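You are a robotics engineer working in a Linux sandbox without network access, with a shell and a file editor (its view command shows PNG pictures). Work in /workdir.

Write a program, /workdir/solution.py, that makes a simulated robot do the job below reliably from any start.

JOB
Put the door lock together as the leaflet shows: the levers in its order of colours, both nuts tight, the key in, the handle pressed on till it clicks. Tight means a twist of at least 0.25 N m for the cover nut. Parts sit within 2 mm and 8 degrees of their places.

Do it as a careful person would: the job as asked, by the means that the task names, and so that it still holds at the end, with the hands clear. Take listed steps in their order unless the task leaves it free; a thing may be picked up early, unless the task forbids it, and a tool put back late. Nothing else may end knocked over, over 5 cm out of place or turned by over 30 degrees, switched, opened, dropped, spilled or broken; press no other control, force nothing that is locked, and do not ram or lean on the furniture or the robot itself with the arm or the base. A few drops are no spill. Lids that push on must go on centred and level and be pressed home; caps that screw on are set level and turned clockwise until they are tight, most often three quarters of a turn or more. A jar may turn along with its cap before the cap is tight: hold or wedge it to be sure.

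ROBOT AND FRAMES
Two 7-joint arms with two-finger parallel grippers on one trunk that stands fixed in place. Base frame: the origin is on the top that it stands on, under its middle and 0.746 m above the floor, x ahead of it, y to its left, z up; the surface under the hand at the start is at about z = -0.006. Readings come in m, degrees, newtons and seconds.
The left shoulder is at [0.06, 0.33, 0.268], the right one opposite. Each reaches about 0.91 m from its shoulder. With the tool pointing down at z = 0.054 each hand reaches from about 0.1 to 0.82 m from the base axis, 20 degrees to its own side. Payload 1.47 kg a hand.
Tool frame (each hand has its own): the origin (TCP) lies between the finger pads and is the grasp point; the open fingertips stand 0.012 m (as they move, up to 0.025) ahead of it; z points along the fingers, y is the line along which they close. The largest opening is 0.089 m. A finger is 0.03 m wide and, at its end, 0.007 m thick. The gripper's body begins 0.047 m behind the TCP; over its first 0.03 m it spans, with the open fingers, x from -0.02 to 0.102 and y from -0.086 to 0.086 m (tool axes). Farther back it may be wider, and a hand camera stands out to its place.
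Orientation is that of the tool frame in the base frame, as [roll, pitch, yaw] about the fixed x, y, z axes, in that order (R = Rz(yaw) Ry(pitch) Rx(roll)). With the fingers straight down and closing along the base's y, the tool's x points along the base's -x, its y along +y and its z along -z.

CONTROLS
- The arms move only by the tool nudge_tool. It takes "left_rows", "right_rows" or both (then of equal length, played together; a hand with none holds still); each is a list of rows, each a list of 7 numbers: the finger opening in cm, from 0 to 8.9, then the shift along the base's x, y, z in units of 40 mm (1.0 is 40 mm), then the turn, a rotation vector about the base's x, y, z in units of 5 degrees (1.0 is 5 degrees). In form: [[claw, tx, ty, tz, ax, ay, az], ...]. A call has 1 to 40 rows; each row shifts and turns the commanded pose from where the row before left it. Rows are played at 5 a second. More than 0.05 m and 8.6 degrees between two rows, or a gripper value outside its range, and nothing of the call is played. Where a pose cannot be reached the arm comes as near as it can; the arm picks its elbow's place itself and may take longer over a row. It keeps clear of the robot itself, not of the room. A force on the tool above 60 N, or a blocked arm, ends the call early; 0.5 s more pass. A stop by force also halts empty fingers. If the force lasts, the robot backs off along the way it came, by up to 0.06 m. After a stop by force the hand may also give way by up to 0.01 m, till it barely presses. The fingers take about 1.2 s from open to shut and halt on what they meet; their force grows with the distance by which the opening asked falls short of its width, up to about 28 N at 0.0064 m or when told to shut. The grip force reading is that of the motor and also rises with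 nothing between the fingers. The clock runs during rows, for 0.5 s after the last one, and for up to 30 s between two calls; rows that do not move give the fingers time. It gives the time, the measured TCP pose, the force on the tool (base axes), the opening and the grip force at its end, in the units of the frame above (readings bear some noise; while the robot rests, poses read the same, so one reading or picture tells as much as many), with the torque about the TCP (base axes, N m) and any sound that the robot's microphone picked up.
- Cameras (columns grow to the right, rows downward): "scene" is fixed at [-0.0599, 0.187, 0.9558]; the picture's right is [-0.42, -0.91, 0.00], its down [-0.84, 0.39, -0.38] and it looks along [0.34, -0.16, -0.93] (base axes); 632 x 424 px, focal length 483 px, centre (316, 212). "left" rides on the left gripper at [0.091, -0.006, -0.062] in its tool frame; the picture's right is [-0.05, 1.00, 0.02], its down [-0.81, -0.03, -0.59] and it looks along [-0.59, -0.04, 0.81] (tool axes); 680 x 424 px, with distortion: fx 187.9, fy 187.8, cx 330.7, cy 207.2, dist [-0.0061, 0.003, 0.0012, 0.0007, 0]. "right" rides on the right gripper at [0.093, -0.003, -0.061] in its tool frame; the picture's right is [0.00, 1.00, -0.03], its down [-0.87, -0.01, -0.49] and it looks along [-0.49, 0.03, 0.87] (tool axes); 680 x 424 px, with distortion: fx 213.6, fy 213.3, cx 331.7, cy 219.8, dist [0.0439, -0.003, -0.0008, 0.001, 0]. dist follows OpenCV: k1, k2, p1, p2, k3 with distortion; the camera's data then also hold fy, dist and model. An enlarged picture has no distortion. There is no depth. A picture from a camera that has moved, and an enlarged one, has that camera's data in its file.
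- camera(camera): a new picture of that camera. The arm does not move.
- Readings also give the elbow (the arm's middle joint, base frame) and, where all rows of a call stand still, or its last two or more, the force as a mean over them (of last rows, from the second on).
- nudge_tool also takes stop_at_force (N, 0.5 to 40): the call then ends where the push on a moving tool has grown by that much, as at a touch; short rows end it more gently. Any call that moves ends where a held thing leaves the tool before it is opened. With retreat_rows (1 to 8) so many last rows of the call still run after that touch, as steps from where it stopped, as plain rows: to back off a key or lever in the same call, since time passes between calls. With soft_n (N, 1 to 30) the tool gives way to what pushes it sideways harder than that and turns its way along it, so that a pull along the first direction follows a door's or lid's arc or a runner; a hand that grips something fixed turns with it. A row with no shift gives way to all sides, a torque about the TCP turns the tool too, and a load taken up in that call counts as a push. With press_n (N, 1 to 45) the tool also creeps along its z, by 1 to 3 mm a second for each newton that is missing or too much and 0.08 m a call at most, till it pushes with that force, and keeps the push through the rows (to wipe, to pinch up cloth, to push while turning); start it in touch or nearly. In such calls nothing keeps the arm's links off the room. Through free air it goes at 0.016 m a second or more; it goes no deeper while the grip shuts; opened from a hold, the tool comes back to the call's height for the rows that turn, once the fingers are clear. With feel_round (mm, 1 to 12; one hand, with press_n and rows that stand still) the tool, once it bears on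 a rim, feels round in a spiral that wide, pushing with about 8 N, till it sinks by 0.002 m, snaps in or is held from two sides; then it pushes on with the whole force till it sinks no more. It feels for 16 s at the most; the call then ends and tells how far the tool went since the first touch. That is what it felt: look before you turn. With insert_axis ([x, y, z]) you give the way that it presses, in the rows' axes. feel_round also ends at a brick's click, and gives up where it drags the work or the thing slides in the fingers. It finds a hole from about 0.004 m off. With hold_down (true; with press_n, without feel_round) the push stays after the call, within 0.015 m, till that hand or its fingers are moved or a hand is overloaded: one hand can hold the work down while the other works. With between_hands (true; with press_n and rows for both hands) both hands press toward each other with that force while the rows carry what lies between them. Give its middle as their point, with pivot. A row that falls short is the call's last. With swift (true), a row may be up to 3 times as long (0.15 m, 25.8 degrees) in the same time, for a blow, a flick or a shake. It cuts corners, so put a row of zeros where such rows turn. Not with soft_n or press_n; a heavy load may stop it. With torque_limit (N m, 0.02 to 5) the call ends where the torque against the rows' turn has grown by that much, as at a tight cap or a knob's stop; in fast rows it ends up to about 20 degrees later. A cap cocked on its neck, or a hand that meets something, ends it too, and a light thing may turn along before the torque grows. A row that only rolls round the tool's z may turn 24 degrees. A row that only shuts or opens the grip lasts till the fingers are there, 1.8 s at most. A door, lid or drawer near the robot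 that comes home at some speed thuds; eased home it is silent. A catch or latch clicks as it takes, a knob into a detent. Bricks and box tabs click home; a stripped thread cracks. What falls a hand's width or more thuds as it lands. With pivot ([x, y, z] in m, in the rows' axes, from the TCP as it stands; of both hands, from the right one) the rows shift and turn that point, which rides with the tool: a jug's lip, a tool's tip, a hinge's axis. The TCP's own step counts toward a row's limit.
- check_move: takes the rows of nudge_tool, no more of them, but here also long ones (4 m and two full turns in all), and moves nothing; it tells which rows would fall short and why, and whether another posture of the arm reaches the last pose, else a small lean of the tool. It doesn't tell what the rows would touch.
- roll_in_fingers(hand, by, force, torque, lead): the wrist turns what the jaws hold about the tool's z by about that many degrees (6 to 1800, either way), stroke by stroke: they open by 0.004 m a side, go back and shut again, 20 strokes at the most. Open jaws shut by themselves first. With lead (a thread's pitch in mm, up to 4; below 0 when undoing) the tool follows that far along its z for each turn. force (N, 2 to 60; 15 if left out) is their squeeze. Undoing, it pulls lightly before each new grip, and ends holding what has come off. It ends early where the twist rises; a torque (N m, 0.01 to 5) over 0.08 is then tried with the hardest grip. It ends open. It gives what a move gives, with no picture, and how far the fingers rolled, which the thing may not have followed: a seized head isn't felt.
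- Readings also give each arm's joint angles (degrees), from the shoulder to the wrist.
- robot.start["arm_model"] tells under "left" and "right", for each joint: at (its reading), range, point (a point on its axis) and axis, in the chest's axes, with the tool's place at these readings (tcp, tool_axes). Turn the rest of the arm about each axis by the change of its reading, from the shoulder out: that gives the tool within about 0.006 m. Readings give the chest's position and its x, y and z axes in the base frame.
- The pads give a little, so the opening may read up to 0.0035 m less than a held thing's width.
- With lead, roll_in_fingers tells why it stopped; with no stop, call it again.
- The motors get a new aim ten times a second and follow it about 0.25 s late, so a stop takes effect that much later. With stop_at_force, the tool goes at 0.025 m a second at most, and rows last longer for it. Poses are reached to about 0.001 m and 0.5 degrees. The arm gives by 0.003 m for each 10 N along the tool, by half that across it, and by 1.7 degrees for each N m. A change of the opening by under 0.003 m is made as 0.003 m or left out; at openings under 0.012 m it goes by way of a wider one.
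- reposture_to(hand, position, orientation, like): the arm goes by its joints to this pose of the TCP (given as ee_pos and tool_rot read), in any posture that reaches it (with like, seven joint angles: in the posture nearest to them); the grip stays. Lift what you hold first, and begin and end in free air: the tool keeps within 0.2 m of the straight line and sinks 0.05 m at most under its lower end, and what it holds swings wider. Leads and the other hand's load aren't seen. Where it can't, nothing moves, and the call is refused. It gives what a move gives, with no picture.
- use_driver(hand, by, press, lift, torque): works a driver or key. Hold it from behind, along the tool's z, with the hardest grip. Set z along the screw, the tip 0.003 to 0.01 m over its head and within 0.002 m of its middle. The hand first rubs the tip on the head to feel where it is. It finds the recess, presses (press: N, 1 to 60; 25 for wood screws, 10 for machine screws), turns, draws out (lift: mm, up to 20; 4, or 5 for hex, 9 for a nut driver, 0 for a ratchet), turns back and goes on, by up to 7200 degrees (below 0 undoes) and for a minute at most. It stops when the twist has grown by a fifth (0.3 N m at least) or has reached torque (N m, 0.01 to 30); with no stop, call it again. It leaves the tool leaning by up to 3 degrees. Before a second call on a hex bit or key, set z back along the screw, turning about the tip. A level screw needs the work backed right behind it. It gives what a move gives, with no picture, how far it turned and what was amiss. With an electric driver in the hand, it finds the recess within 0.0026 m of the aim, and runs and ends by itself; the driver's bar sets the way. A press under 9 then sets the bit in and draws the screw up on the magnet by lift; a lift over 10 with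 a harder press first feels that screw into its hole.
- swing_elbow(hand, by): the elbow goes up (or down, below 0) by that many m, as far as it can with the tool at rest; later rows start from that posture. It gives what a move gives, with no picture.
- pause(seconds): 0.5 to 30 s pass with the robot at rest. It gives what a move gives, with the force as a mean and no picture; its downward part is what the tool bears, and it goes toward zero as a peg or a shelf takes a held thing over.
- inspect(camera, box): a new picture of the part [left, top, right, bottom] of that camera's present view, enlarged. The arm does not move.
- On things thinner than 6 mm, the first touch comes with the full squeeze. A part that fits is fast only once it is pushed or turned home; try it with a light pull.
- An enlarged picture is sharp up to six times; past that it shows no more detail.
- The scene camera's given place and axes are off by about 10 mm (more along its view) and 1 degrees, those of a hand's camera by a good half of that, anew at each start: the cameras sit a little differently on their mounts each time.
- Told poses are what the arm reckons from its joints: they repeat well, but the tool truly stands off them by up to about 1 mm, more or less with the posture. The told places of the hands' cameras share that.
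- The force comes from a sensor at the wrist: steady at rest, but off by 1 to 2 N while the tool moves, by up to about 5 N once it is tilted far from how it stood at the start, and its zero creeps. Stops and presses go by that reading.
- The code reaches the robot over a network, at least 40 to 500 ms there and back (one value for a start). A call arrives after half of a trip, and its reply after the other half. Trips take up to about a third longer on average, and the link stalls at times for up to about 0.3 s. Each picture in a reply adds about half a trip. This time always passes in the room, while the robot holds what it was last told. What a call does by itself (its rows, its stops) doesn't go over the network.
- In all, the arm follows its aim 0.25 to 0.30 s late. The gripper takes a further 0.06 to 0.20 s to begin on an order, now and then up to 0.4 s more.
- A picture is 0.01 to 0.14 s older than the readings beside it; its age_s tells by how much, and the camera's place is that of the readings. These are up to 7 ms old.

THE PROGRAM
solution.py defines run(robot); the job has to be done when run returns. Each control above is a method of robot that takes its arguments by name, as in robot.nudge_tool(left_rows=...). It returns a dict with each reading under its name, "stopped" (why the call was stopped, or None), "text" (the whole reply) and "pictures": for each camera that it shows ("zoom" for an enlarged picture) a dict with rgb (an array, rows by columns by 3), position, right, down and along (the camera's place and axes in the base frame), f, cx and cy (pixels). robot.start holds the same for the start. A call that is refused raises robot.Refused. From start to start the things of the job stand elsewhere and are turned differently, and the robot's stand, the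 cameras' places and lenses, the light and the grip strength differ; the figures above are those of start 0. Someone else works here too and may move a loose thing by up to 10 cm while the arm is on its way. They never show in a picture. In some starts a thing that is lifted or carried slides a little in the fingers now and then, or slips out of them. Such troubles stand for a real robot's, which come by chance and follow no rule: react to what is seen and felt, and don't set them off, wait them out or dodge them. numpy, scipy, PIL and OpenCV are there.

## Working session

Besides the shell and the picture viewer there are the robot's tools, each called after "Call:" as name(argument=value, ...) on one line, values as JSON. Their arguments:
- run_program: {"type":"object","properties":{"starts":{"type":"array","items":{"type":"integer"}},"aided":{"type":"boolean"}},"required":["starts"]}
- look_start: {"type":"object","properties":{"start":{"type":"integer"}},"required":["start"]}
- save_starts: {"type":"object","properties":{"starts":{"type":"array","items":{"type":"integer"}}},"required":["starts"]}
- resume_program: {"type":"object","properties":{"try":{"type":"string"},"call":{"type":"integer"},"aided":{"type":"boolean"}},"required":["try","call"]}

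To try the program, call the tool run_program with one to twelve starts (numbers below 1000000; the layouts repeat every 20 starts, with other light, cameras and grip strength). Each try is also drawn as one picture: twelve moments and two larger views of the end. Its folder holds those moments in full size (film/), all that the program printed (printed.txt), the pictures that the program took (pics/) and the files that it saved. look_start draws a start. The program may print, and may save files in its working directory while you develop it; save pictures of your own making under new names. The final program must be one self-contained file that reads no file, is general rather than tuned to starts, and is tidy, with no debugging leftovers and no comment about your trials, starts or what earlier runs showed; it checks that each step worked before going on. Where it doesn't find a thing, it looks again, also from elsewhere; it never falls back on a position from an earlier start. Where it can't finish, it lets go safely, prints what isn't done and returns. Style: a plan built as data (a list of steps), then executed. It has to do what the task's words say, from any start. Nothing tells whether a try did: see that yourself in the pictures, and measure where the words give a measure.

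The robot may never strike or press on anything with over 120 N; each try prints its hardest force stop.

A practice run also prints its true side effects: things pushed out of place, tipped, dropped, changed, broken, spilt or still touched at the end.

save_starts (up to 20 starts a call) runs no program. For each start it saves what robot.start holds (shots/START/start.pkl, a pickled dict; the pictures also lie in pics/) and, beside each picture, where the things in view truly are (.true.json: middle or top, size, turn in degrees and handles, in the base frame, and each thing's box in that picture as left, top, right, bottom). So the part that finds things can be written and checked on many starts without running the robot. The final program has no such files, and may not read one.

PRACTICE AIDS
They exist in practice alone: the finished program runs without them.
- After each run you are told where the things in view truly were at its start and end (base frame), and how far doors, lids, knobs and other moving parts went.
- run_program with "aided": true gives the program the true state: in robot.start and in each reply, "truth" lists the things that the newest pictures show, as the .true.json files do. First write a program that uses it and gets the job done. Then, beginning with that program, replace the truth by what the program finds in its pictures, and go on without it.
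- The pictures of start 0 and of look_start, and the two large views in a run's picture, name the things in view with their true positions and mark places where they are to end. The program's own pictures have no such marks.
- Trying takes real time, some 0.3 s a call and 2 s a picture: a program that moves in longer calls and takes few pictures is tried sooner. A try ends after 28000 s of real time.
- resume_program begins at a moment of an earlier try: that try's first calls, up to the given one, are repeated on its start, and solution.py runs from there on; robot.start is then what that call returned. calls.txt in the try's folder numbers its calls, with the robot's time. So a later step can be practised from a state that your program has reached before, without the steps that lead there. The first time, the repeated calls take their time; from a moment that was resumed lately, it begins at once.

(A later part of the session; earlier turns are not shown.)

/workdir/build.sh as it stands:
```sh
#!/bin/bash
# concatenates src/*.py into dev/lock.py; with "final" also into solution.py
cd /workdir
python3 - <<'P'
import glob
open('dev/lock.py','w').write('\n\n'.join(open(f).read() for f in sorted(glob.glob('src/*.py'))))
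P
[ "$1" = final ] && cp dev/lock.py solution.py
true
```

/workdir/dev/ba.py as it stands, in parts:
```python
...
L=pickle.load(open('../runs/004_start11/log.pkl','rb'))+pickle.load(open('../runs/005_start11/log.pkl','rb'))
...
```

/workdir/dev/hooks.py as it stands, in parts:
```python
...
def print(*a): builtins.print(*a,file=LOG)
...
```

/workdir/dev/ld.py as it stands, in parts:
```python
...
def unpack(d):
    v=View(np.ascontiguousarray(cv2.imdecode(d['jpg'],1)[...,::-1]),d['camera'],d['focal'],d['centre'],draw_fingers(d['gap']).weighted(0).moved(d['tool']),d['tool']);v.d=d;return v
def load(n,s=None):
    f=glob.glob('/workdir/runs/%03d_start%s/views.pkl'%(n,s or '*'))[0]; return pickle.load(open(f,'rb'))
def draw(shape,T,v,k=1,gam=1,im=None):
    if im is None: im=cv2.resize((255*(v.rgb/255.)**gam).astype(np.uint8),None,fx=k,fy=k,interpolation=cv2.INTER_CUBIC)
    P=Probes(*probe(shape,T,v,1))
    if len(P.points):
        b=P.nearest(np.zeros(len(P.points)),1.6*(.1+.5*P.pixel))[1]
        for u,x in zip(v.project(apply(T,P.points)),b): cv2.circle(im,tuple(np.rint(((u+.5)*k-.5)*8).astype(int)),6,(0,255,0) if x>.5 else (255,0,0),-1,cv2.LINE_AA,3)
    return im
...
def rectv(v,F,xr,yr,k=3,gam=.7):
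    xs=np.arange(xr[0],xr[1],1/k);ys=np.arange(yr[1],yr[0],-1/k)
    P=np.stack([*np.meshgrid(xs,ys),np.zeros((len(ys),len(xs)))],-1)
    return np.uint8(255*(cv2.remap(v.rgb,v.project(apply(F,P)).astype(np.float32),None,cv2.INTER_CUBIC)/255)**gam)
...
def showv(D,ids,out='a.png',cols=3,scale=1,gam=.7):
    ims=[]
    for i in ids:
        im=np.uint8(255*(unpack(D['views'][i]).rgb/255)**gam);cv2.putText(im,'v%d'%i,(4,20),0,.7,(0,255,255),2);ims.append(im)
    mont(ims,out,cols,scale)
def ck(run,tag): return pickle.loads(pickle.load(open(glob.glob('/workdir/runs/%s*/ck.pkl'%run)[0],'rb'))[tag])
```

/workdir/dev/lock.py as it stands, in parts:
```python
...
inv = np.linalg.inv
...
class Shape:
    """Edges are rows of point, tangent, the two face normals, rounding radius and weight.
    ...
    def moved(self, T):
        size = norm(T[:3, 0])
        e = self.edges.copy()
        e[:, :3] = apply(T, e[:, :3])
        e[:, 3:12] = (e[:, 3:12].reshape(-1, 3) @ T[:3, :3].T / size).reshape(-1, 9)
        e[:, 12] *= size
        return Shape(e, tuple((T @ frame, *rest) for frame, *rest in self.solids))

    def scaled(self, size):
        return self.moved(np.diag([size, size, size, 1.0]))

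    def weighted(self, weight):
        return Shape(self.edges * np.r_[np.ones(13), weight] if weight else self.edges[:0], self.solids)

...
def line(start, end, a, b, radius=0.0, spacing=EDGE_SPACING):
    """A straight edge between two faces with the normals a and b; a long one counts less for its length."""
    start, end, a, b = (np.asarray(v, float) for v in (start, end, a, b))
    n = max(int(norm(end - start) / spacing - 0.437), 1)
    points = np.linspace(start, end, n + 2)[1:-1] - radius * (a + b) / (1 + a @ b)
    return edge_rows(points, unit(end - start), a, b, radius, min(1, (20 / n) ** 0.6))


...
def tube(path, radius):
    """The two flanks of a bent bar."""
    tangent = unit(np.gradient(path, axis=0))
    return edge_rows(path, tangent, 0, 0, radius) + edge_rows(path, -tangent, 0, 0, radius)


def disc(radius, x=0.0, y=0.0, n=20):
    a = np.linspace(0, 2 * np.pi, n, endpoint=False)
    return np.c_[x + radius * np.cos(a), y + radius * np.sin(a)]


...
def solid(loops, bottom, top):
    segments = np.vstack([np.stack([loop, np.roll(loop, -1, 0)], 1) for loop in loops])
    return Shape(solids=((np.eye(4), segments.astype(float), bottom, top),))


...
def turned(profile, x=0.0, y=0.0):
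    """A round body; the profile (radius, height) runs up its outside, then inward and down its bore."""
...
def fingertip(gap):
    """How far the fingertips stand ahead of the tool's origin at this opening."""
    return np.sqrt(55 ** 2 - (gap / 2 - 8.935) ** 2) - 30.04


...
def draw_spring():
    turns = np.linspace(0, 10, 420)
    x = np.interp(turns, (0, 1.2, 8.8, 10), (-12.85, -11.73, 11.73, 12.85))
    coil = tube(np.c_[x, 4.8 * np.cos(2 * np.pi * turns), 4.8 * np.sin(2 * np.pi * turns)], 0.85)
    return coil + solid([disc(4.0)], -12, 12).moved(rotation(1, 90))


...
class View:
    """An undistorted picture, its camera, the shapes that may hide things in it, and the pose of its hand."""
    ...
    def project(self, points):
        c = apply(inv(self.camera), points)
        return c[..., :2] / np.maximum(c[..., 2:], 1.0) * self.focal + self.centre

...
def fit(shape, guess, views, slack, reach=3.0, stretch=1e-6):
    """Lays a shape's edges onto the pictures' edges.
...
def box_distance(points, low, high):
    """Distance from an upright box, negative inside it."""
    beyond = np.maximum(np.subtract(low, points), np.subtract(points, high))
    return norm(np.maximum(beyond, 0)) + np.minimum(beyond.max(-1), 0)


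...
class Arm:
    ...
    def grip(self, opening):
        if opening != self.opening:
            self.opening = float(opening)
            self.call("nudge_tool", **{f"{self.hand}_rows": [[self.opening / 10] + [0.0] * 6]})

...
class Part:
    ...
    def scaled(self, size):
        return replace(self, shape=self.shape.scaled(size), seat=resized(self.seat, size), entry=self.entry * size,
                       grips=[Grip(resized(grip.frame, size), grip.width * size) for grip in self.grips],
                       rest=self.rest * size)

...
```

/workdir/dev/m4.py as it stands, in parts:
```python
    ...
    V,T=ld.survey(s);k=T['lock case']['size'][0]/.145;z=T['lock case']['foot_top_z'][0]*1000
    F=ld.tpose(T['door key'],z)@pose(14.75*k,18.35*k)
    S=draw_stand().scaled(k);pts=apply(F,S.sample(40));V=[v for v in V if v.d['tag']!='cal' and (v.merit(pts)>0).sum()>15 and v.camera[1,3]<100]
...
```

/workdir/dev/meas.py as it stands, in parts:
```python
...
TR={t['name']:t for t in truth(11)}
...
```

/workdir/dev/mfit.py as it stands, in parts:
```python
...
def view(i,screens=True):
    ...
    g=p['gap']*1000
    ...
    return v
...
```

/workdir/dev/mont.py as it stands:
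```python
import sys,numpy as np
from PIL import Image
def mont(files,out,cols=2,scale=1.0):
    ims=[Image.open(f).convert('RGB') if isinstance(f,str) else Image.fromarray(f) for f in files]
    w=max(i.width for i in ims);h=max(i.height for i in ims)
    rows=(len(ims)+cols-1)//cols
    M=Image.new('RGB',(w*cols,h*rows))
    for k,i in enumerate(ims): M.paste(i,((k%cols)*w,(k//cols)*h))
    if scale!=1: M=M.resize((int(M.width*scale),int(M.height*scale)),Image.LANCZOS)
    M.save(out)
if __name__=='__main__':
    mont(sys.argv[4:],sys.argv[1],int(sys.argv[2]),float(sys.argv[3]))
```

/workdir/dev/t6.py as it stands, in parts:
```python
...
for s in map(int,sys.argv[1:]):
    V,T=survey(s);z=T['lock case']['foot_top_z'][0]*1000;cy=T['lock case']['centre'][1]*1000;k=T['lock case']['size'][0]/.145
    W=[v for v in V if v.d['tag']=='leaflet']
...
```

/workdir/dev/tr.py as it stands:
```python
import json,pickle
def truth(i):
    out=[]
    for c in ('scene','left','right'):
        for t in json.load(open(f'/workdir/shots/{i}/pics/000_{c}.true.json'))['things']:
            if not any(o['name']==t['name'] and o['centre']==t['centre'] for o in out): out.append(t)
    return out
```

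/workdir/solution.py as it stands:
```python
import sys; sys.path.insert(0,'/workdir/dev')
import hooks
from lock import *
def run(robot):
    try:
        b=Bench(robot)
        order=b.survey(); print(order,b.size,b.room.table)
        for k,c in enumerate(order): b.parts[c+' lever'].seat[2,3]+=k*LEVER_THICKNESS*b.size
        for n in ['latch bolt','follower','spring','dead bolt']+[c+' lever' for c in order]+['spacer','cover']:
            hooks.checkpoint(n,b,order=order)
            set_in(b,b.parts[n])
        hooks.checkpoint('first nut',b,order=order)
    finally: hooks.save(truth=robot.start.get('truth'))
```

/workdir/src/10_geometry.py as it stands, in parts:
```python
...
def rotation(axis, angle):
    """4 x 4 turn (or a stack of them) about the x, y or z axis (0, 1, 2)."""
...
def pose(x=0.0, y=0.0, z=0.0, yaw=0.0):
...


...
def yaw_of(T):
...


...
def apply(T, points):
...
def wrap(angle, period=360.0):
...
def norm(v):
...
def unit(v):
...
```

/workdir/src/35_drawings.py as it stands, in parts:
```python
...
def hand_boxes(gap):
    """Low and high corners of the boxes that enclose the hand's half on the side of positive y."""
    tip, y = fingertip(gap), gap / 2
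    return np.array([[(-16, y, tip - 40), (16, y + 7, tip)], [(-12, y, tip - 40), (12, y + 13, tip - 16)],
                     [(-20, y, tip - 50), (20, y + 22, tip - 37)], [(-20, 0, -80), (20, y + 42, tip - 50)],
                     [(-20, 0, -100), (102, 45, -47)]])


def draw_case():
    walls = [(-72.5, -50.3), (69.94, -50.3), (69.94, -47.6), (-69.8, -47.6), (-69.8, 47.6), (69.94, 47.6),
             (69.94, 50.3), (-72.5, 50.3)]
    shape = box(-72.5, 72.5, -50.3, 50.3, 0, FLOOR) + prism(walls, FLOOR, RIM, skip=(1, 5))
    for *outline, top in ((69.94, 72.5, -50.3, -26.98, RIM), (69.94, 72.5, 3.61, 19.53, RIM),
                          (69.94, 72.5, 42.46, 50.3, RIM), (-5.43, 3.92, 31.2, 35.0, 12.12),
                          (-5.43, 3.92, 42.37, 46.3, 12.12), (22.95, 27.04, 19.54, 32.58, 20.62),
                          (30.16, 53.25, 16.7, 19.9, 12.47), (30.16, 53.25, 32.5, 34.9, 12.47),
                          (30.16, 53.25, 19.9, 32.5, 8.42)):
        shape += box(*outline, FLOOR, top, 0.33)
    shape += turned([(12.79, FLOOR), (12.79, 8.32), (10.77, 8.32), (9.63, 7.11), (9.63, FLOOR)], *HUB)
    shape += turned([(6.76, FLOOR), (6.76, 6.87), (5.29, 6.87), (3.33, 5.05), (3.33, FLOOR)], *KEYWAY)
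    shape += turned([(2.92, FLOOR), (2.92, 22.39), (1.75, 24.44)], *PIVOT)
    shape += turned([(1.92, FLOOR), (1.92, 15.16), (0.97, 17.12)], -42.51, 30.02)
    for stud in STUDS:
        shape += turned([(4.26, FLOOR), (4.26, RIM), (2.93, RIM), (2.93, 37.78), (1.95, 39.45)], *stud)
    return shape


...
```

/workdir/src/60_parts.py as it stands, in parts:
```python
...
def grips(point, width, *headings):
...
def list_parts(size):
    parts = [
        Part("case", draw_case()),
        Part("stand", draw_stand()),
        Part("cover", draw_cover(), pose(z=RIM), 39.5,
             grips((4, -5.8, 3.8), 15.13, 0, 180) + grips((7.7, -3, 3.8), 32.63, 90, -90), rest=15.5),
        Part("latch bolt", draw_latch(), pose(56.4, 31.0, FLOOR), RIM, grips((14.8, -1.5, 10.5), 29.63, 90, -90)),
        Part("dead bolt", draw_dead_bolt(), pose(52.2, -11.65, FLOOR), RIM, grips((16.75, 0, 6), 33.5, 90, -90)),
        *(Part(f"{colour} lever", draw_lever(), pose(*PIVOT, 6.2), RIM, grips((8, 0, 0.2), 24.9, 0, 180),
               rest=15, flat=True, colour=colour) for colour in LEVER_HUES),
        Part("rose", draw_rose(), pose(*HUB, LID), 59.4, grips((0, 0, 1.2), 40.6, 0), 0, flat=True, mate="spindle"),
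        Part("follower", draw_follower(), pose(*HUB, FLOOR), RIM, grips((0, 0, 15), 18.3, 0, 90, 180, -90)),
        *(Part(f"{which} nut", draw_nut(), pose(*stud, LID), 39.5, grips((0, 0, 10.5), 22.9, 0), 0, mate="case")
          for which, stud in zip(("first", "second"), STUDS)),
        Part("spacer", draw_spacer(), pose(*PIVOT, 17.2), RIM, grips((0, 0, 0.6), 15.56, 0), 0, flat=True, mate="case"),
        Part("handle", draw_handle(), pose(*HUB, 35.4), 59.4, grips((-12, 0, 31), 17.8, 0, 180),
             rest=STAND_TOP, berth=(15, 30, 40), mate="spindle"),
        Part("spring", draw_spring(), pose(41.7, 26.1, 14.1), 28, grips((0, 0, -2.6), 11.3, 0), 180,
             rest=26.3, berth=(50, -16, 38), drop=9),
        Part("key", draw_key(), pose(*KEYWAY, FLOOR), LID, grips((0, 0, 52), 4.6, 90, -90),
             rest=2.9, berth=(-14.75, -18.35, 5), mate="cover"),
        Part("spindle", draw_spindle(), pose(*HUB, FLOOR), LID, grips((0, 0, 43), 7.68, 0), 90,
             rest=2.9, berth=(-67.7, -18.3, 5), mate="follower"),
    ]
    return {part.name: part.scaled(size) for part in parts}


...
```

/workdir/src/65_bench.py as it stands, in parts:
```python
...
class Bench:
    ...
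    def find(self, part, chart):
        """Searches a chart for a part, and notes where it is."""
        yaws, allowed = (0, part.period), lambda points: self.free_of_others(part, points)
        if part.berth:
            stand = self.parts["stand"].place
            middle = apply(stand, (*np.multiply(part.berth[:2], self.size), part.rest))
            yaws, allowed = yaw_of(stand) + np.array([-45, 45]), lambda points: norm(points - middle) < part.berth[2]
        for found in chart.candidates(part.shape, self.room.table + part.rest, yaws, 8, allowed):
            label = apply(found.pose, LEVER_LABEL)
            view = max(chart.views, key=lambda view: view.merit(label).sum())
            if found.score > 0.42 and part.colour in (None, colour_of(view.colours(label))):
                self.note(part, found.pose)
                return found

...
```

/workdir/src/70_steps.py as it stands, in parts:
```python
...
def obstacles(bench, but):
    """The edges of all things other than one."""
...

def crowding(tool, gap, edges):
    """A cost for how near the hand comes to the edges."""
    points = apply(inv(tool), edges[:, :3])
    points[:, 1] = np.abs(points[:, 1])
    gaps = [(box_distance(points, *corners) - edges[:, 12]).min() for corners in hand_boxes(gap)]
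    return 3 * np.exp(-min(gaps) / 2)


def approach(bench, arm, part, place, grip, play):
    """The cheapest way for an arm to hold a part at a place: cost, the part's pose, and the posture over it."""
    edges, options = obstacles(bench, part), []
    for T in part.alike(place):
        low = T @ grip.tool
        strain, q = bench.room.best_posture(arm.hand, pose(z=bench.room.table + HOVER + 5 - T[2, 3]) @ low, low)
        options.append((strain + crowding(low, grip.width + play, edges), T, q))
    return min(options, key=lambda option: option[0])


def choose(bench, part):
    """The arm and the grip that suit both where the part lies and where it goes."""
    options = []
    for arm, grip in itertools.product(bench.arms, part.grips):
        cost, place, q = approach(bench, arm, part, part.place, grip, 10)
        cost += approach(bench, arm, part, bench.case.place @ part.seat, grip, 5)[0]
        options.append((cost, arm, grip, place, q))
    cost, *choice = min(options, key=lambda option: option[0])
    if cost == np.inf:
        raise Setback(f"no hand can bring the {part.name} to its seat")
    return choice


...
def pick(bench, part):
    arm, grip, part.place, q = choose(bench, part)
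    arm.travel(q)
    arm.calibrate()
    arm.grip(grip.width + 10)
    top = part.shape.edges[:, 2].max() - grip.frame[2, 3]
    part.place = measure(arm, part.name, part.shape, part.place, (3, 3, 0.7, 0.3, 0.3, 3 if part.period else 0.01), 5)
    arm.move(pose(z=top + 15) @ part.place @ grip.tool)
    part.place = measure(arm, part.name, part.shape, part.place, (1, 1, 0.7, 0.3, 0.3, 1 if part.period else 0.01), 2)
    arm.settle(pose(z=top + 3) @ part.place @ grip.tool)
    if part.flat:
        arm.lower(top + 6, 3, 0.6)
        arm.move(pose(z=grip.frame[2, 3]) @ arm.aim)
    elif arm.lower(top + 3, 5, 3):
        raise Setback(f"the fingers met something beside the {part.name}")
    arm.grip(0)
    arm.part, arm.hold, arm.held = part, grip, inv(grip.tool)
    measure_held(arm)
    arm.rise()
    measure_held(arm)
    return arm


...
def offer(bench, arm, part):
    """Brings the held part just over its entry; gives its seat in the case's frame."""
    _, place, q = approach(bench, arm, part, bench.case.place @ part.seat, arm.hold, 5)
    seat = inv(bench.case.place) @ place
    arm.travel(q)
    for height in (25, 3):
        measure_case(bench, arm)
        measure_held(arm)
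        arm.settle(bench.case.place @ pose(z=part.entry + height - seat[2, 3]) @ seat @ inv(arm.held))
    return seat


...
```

```bash
cd /workdir/dev && export OMP_NUM_THREADS=1; python3 - <<'E'
from ld import *
D=load(10);b=ck('010','latch bolt')['bench']
T=b.parts['stand'].place
print(apply(T,np.array([(-91.8,-40.4,20.7),(-91.8,51.8,20.7)])*b.size))
tool=D['views'][29]['tool'].copy();tool[:3,3]=416.4,-97.8,30.9
print(apply(inv(tool)@T,np.array([(-91.8,y,20.7) for y in (-20,-10,0,10,20)])*b.size),fingertip(40))
showv(D,[24,25,26,27,28,29])
E
```

```text
[[ 384.33 -122.79   15.13]
 [ 472.07 -146.01   15.14]]
[[ 11.97 -30.38  15.83]
 [  2.4  -32.68  15.82]
 [ -7.17 -34.98  15.82]
 [-16.74 -37.29  15.82]
 [-26.31 -39.59  15.82]] 23.835465427223923
```

View /workdir/dev/a.png

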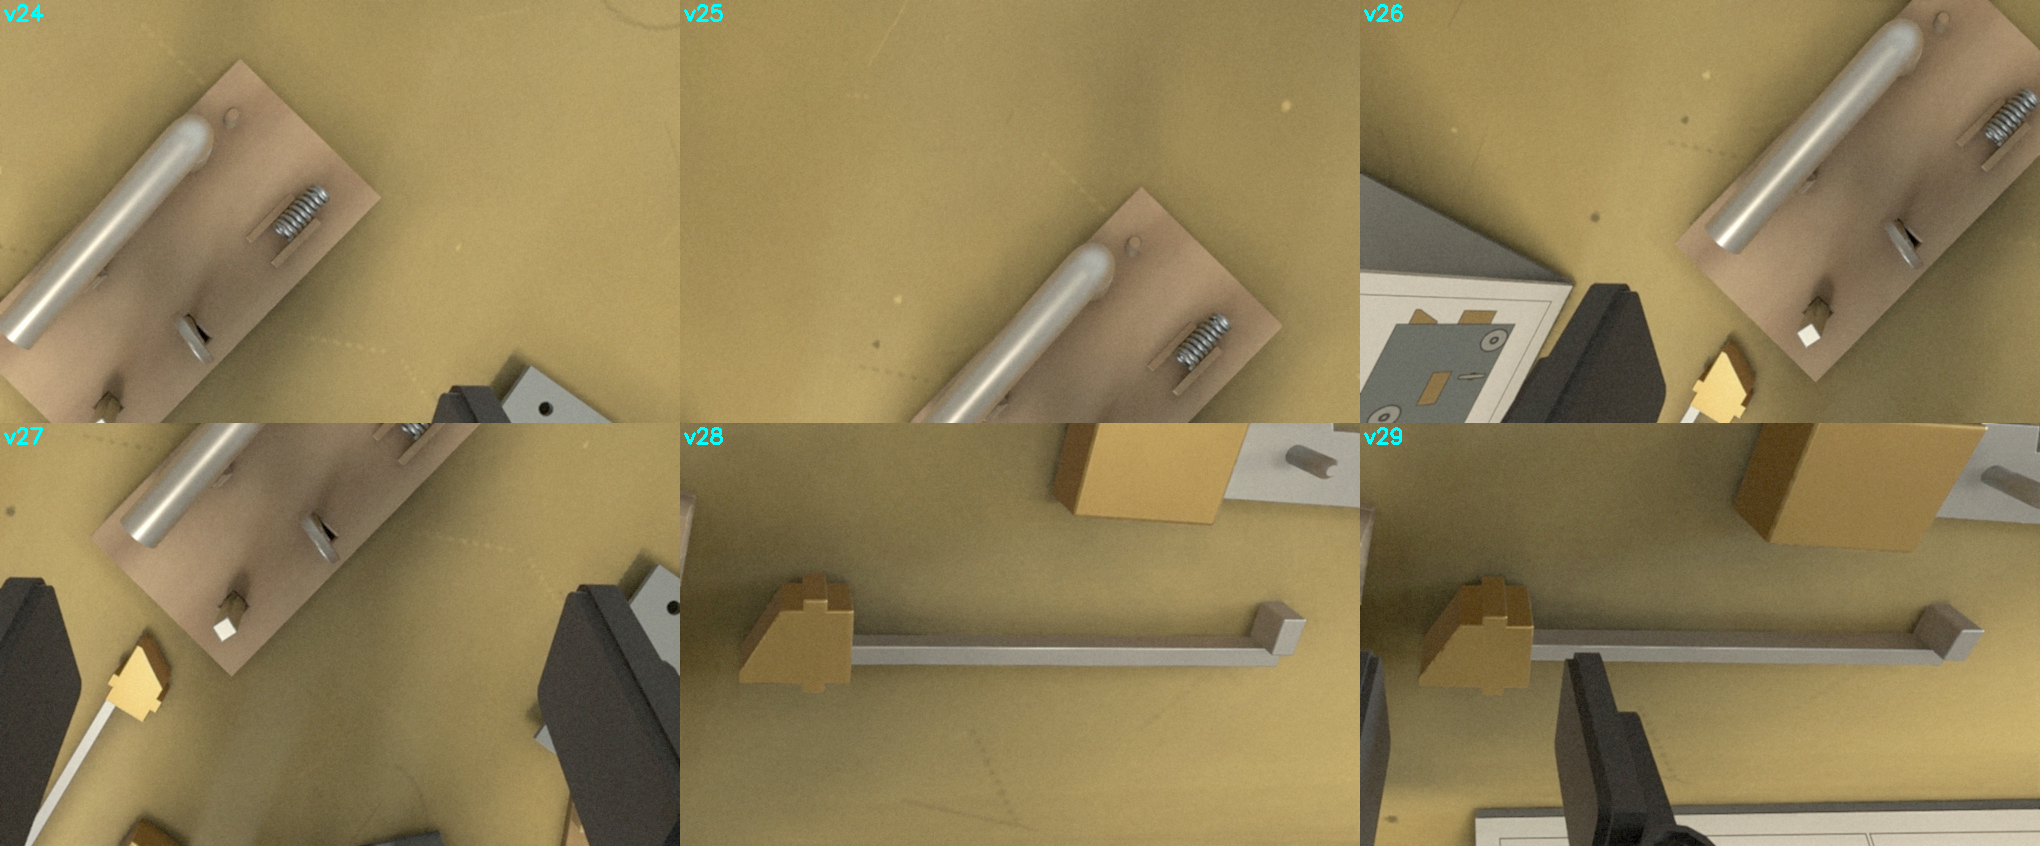

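```bash
cd /workdir/dev && export OMP_NUM_THREADS=1; cat > t7.py <<'E'
import meas
from ld import *
def V11(i):
    p=meas.L[i];return View(p['rgb'],p['T'],p['f'],np.array([p['cx'],p['cy']])-.5,Shape(),None)
if __name__=='__main__':
    D=load(10)
    t=meas.TR['coil spring'];G=pose(*np.array(t['centre'])*1000,t['yaw']);print(t)
    ims=[]
    for v,G,s in [(V11(i),G,.978) for i in (51,52,53,98)]+[(unpack(D['views'][i]),pose(367,-272,20,76),.985) for i in (24,25)]:
        S=draw_spring().scaled(s)
        R=sorted([fit(S,G@pose(x)@rotation(0,r),[v],(1,1,.5,20,.3,3),3) for r in range(0,360,60) for x in (-3,0,3)],key=lambda f:-f.score)
        print([('%.2f'%f.score,'%.1f'%(inv(G)@f.pose)[0,3],'%.0f'%yaw_of(inv(G)@f.pose)) for f in R[:8]])
        c=v.project(R[0].pose[:3,3]);k=int(round(12/(v.focal/norm((v.camera-G)[:3,3]))))
        for sh in (Shape(),S):
            im=draw(sh,R[0].pose,v,k,.7);ims.append(cv2.getRectSubPix(im,(420,420),tuple(c*k)))
    mont(ims,'a.png',4)
E
python3 t7.py
```

```text
{'name': 'coil spring', 'centre': [0.485, -0.564, 0.026], 'size': [0.026, 0.011, 0.011], 'yaw': 120.0, 'tilt': 0, 'foot_top_z': [0.02, 0.031], 'box': [360, 127, 365, 137]}
[('0.53', '-0.9', '0'), ('0.53', '-0.7', '0'), ('0.52', '-1.3', '0'), ('0.52', '0.4', '-0'), ('0.51', '-0.1', '-1'), ('0.50', '0.7', '-1'), ('0.50', '-2.3', '0'), ('0.50', '0.3', '-0')]
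[('0.52', '-1.3', '1'), ('0.52', '-0.6', '1'), ('0.52', '-0.8', '-1'), ('0.52', '-1.2', '-1'), ('0.51', '0.0', '-0'), ('0.51', '-1.5', '-0'), ('0.50', '0.4', '-0'), ('0.48', '-2.4', '0')]
[('0.53', '-0.1', '-1'), ('0.52', '0.2', '-1'), ('0.52', '-0.8', '-0'), ('0.52', '-1.3', '-1'), ('0.51', '-0.6', '0'), ('0.51', '-0.9', '0'), ('0.50', '0.4', '1'), ('0.50', '0.7', '1')]
[('0.53', '-2.6', '-1'), ('0.52', '-0.7', '-2'), ('0.52', '-0.5', '-1'), ('0.52', '-1.0', '-2'), ('0.51', '-2.9', '1'), ('0.51', '-1.7', '-0'), ('0.51', '-1.2', '-0'), ('0.50', '-2.0', '-1')]
[('0.44', '-0.0', '-2'), ('0.42', '-1.4', '-3'), ('0.42', '1.7', '-3'), ('0.41', '-1.4', '-3'), ('0.41', '-1.8', '-1'), ('0.41', '-4.3', '-2'), ('0.40', '-2.8', '-1'), ('0.40', '2.8', '-0')]
[('0.43', '-0.1', '-2'), ('0.41', '-4.3', '-2'), ('0.41', '-1.4', '-3'), ('0.41', '-1.4', '-3'), ('0.41', '1.8', '-2'), ('0.40', '1.6', '-2'), ('0.39', '-1.7', '-0'), ('0.39', '-1.5', '-1')]
```

View /workdir/dev/a.png

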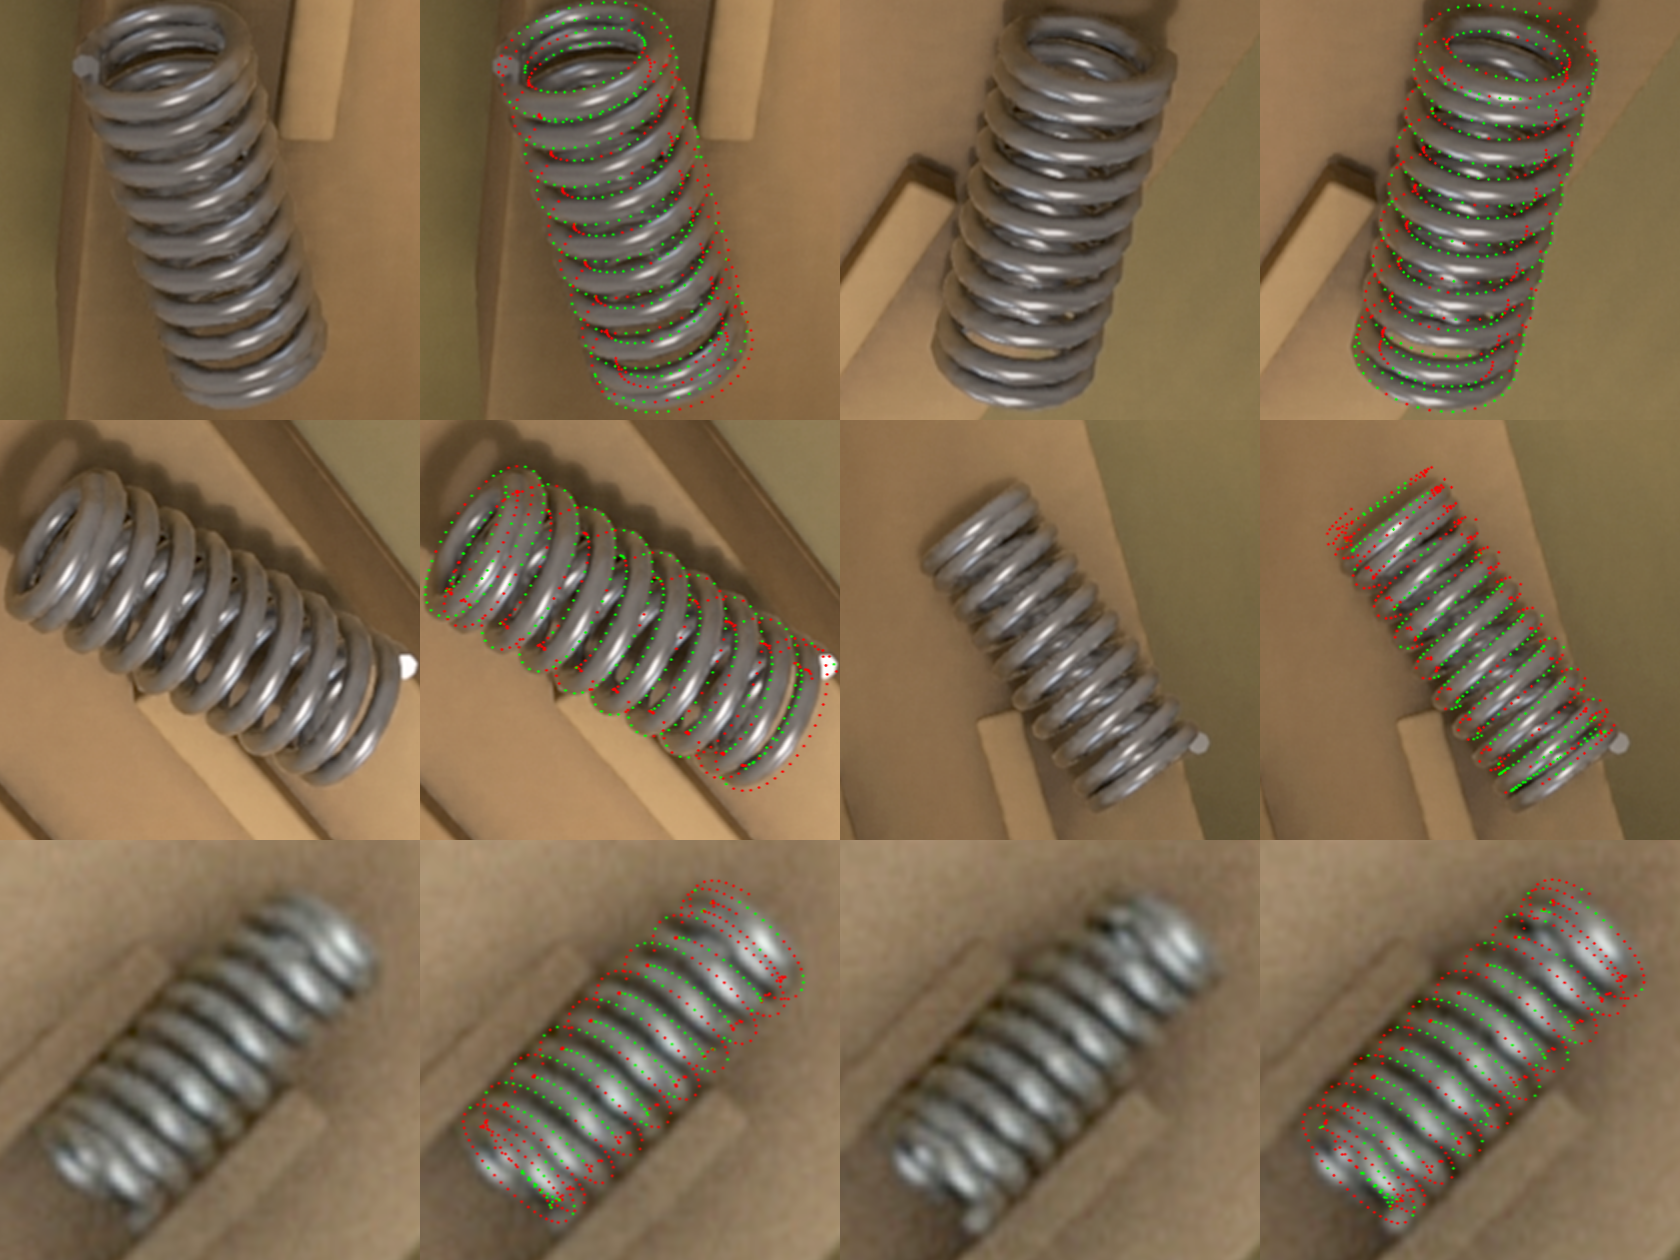

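```bash
cd /workdir/dev && export OMP_NUM_THREADS=1; python3 - <<'E'
from t7 import *
o=[]
for i in range(20):
    T={t['name']:t for t in truth(i)}
    if 'coil spring' in T and 'door key' in T: o.append((i,int(wrap(T['coil spring']['yaw']-T['door key']['yaw'])),T['coil spring']['size'][0],T['lock case']['size'][0]))
print(o)
t=meas.TR['coil spring'];G=pose(*np.array(t['centre'])*1000,t['yaw'])
im=rectv(V11(98),G,(-16,16),(-8,8),40)
im2=rectv(V11(98),G@pose(z=4.5),(-16,16),(-8,8),40)
for m in (im,im2):
  for x in range(-16,17,2): cv2.line(m,((x+16)*40,0),((x+16)*40,20),(0,255,255));cv2.putText(m,str(x),((x+16)*40,35),0,.5,(0,255,255));cv2.circle(m,((x+16)*40,320),2,(0,255,255))
  for y in range(-8,9,2): cv2.line(m,(0,(8-y)*40),(20,(8-y)*40),(0,255,255));cv2.putText(m,str(y),(20,(8-y)*40),0,.5,(0,255,255))
print(apply(inv(G),V11(98).camera[:3,3]))
mont([im],'a.png',1)
E
```

```text
[(0, -170, 0.027, 0.143), (1, -176, 0.027, 0.146), (2, 0, 0.027, 0.146), (3, 176, 0.027, 0.146), (4, 171, 0.028, 0.148), (5, -169, 0.027, 0.143), (6, 175, 0.027, 0.142), (7, -180, 0.027, 0.145), (8, -175, 0.028, 0.15), (9, 25, 0.027, 0.144), (10, 172, 0.028, 0.149), (11, -160, 0.026, 0.142), (12, -166, 0.028, 0.149), (13, -174, 0.028, 0.148), (14, 176, 0.027, 0.143), (15, 176, 0.027, 0.143), (16, -180, 0.027, 0.144), (17, 178, 0.026, 0.14), (18, 179, 0.027, 0.145), (19, -167, 0.027, 0.145)]
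[ -4.08  -4.29 205.2 ]
```

View /workdir/dev/a.png

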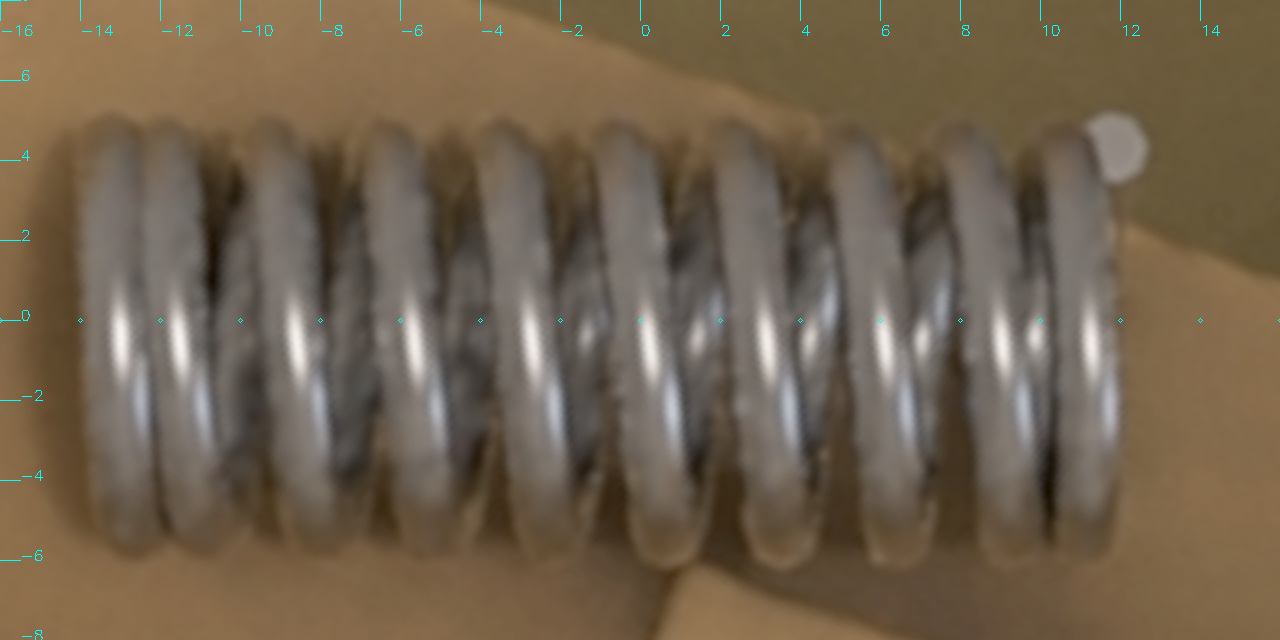

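```bash
cd /workdir/dev && export OMP_NUM_THREADS=1; python3 - <<'E'
from t7 import *
def spring(w,mode):
    turns = np.linspace(0, 10, 420)
    x = np.interp(turns, (0, 1.2, 8.8, 10), (-12.85, -11.73, 11.73, 12.85))
    path=np.c_[x, 4.8 * np.cos(2 * np.pi * turns), 4.8 * np.sin(2 * np.pi * turns)]
    if mode==0:
        return tube(path[:42],.85)+tube(path[-42:],.85)+tube(path[42:-42],.85).weighted(w)+ solid([disc(4.0)], -12, 12).moved(rotation(1, 90))
    if mode==1:
        return tube(path[:42],.85)+tube(path[-42:],.85)+tube(path[42:-42],.85).weighted(w)+ solid([disc(5.0),disc(4.2)], -12.4, 12.4).moved(rotation(1, 90))
    if mode==2:
        return turned([(4.9,-13.25),(5.55,-12.6),(5.55,12.6),(4.9,13.25)]).moved(rotation(1,90))
D=load(10)
t=meas.TR['coil spring'];G=pose(*np.array(t['centre'])*1000,t['yaw'])@pose(-.9,-.5,-.4)
for w,mode in ((1,0),(.15,0),(.15,1),(0,2)):
  print(w,mode)
  for v,G0,s in [(V11(i),G,.978) for i in (51,52,53,98)]+[(unpack(D['views'][i]),pose(367,-272,20,76),.985) for i in (24,)]:
    S=spring(w,mode).scaled(s)
    R=sorted([fit(S,G0@pose(x,y,0,r),[v],(1,1,.5,.3,.3,3),3) for r in (0,180) for x in (-3,0,3) for y in (-1,1)],key=lambda f:-f.score)
    print('  ',' '.join('%.2f(%.1f,%.1f,%.0f)'%(f.score,*(inv(G0)@f.pose)[:2,3],yaw_of(inv(G0)@f.pose)) for f in R[:12:2]))
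E
```

```text
1 0
   0.54(-0.4,0.0,0) 0.52(1.3,0.0,180) 0.49(-2.0,-0.0,-180) 0.47(0.1,0.4,179) 0.46(2.6,-0.1,1) 0.44(0.1,-0.3,180)
   0.51(1.0,0.2,-0) 0.50(-0.2,0.3,180) 0.48(-2.0,0.1,-1) 0.46(-2.0,0.2,-0) 0.44(1.8,0.3,179) 0.43(-3.2,0.2,-179)
   0.53(0.9,-0.4,-1) 0.53(0.8,-0.2,-1) 0.48(-0.4,-0.1,-180) 0.46(-2.0,-0.2,-2) 0.45(-3.6,-0.2,178) 0.42(-1.9,-0.8,178)
   0.54(0.2,-0.5,-3) 0.51(-0.0,0.2,180) 0.50(0.1,1.2,-2) 0.49(1.7,-0.7,-2) 0.46(1.5,1.4,-2) 0.45(3.2,-0.7,177)
   0.43(-4.2,-1.2,178) 0.42(0.1,-0.9,178) 0.42(-1.3,-0.9,-3) 0.40(-4.4,0.2,177) 0.39(0.0,0.1,-3) 0.38(-4.4,-0.1,-2)
0.15 0
   0.55(-0.3,0.2,-0) 0.53(1.3,-0.1,180) 0.52(-1.2,0.9,178) 0.51(1.7,0.4,-1) 0.45(0.4,-0.8,-2) 0.41(2.6,-0.4,-0)
   0.50(-0.3,0.1,180) 0.49(-0.2,0.2,180) 0.48(1.3,0.2,-0) 0.44(1.9,0.4,-179) 0.41(-2.5,-0.3,-180) 0.40(-3.4,-0.5,1)
   0.53(0.9,-0.4,-1) 0.50(0.6,0.1,-1) 0.48(-0.2,-0.0,179) 0.44(1.9,-0.6,180) 0.41(-0.9,-0.7,-1) 0.38(-0.8,1.3,-180)
   0.52(0.2,-0.8,-2) 0.50(-1.4,-0.7,-179) 0.49(0.2,1.0,-1) 0.45(-1.5,-0.9,-0) 0.41(1.7,-0.8,-1) 0.38(1.7,0.9,-179)
   0.39(-4.2,-1.1,180) 0.36(-4.3,0.7,179) 0.35(-1.4,-1.2,180) 0.34(4.6,-1.1,-1) 0.32(0.1,0.7,-0) 0.28(1.9,1.0,0)
0.15 1
   0.60(-0.3,0.2,-0) 0.58(-0.3,-0.0,0) 0.56(-0.8,0.5,-1) 0.55(-0.7,1.0,178) 0.54(-1.2,0.6,179) 0.45(-2.7,-0.1,180)
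   0.55(-0.2,0.1,180) 0.53(0.7,0.2,0) 0.53(1.4,0.5,-0) 0.48(-1.7,0.4,-1) 0.47(1.9,0.4,-179) 0.44(-2.5,-0.3,-180)
   0.58(0.9,-0.3,-0) 0.56(1.1,-0.6,-1) 0.53(-0.1,-0.5,-180) 0.48(1.7,0.0,-180) 0.43(-1.7,0.1,-1) 0.41(-2.0,-0.5,180)
   0.51(-0.2,-1.1,-180) 0.51(-1.4,1.1,180) 0.48(-0.5,-1.2,1) 0.46(-1.5,-0.8,-0) 0.41(1.5,1.1,-0) 0.40(2.9,-0.8,-180)
   0.45(-4.1,-1.1,180) 0.41(-4.2,0.6,179) 0.36(4.6,-1.1,-1) 0.36(-4.0,1.0,-0) 0.33(0.1,0.7,-0) 0.27(1.9,1.1,0)
0 2
   0.55(0.4,0.2,-180) 0.53(-0.3,0.1,179) 0.49(1.2,0.1,-180) 0.45(3.2,0.2,-180) 0.42(3.2,0.2,0) 0.41(-3.3,0.2,1)
   0.56(0.5,0.2,180) 0.54(0.5,0.3,-1) 0.48(-3.3,-0.4,-1) 0.46(-3.4,0.3,-180) 0.40(1.8,0.3,-1) 0.40(3.7,-0.3,-179)
   0.48(0.8,-0.7,-0) 0.44(-1.7,-0.0,-1) 0.41(3.2,-0.2,179) 0.41(-0.9,-0.7,-1) 0.40(-1.0,-0.4,-1) 0.37(-1.0,-0.3,180)
   0.46(-1.8,-0.1,-1) 0.43(-1.1,-0.1,179) 0.43(-0.1,0.2,-180) 0.42(-1.7,-0.1,179) 0.35(1.7,-0.0,-180) 0.30(2.4,0.1,-180)
   0.40(0.2,0.1,-180) 0.40(0.2,0.1,0) 0.39(-4.3,0.3,-1) 0.38(2.9,0.0,-180) 0.36(-4.2,-1.2,178) 0.35(2.9,0.0,0)
```

```bash
cd /workdir/dev && export OMP_NUM_THREADS=1; cat > t8.py <<'E'
from t7 import *
turns = np.linspace(0, 10, 200)
COIL=np.c_[np.interp(turns, (0, 1.2, 8.8, 10), (-12.85, -11.73, 11.73, 12.85)), 4.8 * np.cos(2 * np.pi * turns), 4.8 * np.sin(2 * np.pi * turns)]
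def match(view,T,size,shifts,mode):
    eye=apply(inv(T),view.camera[:3,3]);path=COIL*size
    t=unit(np.gradient(path,axis=0));sight=unit(eye-path);out=unit(path*(0,1,1))
    side=unit(np.cross(t,sight));front=np.cross(side,t)
    keep=(out*unit(sight*(0,1,1))).sum(1)>.05
    a=np.array([-1.15,-.6,0,.6,1.15])[:,None,None]
    n=a*side+np.sqrt(np.maximum(1-a*a,0))*front
    P=(path+.85*size*n)[:,keep]
    e=((n*sight).sum(-1))[:,keep]
    g=np.minimum(view.tone.mean(2),9) if mode&1 else view.tone[...,2].copy()
    uv=view.project(apply(T,P.reshape(-1,3)+shifts[:,None])).astype(np.float32)
    I=cv2.remap(g,uv,None,cv2.INTER_LINEAR);e=e.ravel()
    if mode&2: e=e**2
    I-=I.mean(1,keepdims=True);e=e-e.mean()
    return I@e/norm(e)/np.sqrt((I**2).sum(1)+len(e)*.1**2)
if __name__=='__main__':
  D=load(10)
  t=meas.TR['coil spring'];G=pose(*np.array(t['centre'])*1000,t['yaw'])@pose(-.9,-.5,-.4)
  sh=np.mgrid[-5:5.1:.25,-3:3.1:.5,0:1].reshape(3,-1).T
  for mode in range(4):
    print(mode)
    for v,G0,s in [(V11(i),G,.978) for i in (51,52,53,98)]+[(unpack(D['views'][i]),pose(367,-272,20,76),.985) for i in (24,)]:
        t0=time.time()
        R=np.array([[match(v,G0@pose(yaw=f+y),s,apply(pose(yaw=-f-y),sh),mode) for y in range(-9,10,3)] for f in (0,180)])
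        f,y,k=np.unravel_index(R.argmax(),R.shape)
        print('  %.2f'%R.max(),f,y*3-9,sh[k,:2],'flip %.2f'%R[1-f].max(),'dx>1: %.2f'%R[...,np.abs(sh[:,0]-sh[k,0])>1].max(),'dy>1: %.2f'%R[...,np.abs(sh[:,1]-sh[k,1])>1].max(),'%.1fs'%(time.time()-t0))
E
python3 t8.py
```

```text
0
  0.50 0 0 [-0.25  0.5 ] flip 0.41 dx>1: 0.42 dy>1: 0.29 0.2s
  0.46 0 0 [1.25 0.  ] flip 0.39 dx>1: 0.41 dy>1: 0.31 0.2s
  0.45 0 -3 [ 1.  -0.5] flip 0.42 dx>1: 0.42 dy>1: 0.37 0.2s
  0.51 0 0 [0.25 0.  ] flip 0.44 dx>1: 0.44 dy>1: 0.44 0.2s
  0.42 0 -3 [0. 0.] flip 0.40 dx>1: 0.40 dy>1: 0.34 0.2s
1
  0.48 0 0 [-0.25  0.  ] flip 0.42 dx>1: 0.44 dy>1: 0.35 0.2s
  0.44 0 0 [1.25 0.  ] flip 0.37 dx>1: 0.40 dy>1: 0.28 0.2s
  0.43 0 0 [1. 0.] flip 0.39 dx>1: 0.39 dy>1: 0.34 0.2s
  0.49 0 0 [ 0.25 -0.5 ] flip 0.44 dx>1: 0.44 dy>1: 0.44 0.2s
  0.42 0 -3 [0. 0.] flip 0.40 dx>1: 0.40 dy>1: 0.34 0.2s
2
  0.57 0 0 [-0.25  0.5 ] flip 0.47 dx>1: 0.47 dy>1: 0.35 0.1s
  0.54 0 0 [1.25 0.  ] flip 0.46 dx>1: 0.48 dy>1: 0.37 0.1s
  0.52 0 -6 [ 1. -1.] flip 0.47 dx>1: 0.47 dy>1: 0.41 0.2s
  0.58 0 0 [0.25 0.  ] flip 0.50 dx>1: 0.50 dy>1: 0.47 0.1s
  0.52 0 -3 [0. 0.] flip 0.50 dx>1: 0.50 dy>1: 0.41 0.1s
3
  0.53 0 0 [-0.25  0.5 ] flip 0.46 dx>1: 0.48 dy>1: 0.33 0.2s
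  0.51 0 0 [1.25 0.  ] flip 0.42 dx>1: 0.45 dy>1: 0.32 0.2s
  0.47 0 -3 [ 1.  -0.5] flip 0.41 dx>1: 0.41 dy>1: 0.34 0.2s
  0.54 0 0 [0.25 0.  ] flip 0.47 dx>1: 0.47 dy>1: 0.41 0.2s
  0.50 0 -3 [0. 0.] flip 0.48 dx>1: 0.48 dy>1: 0.40 0.2s
```

```bash
cd /workdir && python3 - <<'E'
p='src/35_drawings.py';s=open(p).read()
a=s.index('    return np.array([[(-16, y, tip - 40)');b=s.index('def draw_case')
s=s[:a]+'''    wedge = [[(-16, y, tip - 50), (16, y + 7.7 + 0.45 * up, tip - up)] for up in range(0, 36, 3)]
    return np.array(wedge + [[(-20, y, tip - 50), (20, y + 24, tip - 34)], [(-20, 0, -80), (20, y + 42, tip - 50)],
                             [(-20, 0, -100), (102, 45, -47)]])


'''+s[b:]
open(p,'w').write(s)
p='src/60_parts.py';s=open(p).read()
s=s.replace("grips((8, 0, 0.2), 24.9, 0, 180)","grips((41, 0, 0.2), 24.9, 0, 180)")
s=s.replace("RIM, grips((0, 0, 15), 18.3, 0, 90, 180, -90))","RIM,\n             grips((0, 0, 16), 18.3, 0, 180) + grips((0, 0, 20), 18.3, 90, -90))")
open(p,'w').write(s)
p='src/70_steps.py';s=open(p).read()
s=s.replace('''def crowding(tool, gap, edges):
    """A cost for how near the hand comes to the edges."""
    points = apply(inv(tool), edges[:, :3])
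    points[:, 1] = np.abs(points[:, 1])
    gaps = [(box_distance(points, *corners) - edges[:, 12]).min() for corners in hand_boxes(gap)]
    return 3 * np.exp(-min(gaps) / 2)
''','''def leeway(tool, gap, edges):
    """How near the hand comes to the edges."""
    points = apply(inv(tool), edges[:, :3])
    points[:, 1] = np.abs(points[:, 1])
    near = box_distance(points, (-20, 0, -100), (102, gap / 2 + 42, 25)) < 20
    return min((box_distance(points[near], *corners) - edges[near, 12]).min(initial=20) for corners in hand_boxes(gap))
''')
s=s.replace("crowding(low, grip.width + play, edges)","3 * np.exp(-leeway(low, grip.width + 5, edges) / 2)").replace("place, grip, play)","place, grip)").replace("grip, 10)","grip)").replace("grip, 5)","grip)").replace("arm.hold, 5)","arm.hold)")
s=s.replace("arm.grip(grip.width + 10)","arm.grip(grip.width + np.clip(leeway(part.place @ grip.tool, grip.width, obstacles(bench, part)), 5, 12))")
open(p,'w').write(s)
p='src/65_bench.py';s=open(p).read()
s=s.replace("found.score > 0.42 and","found.score > 0.36 and")
open(p,'w').write(s)
E
./build.sh
```

```text
(no output)
```

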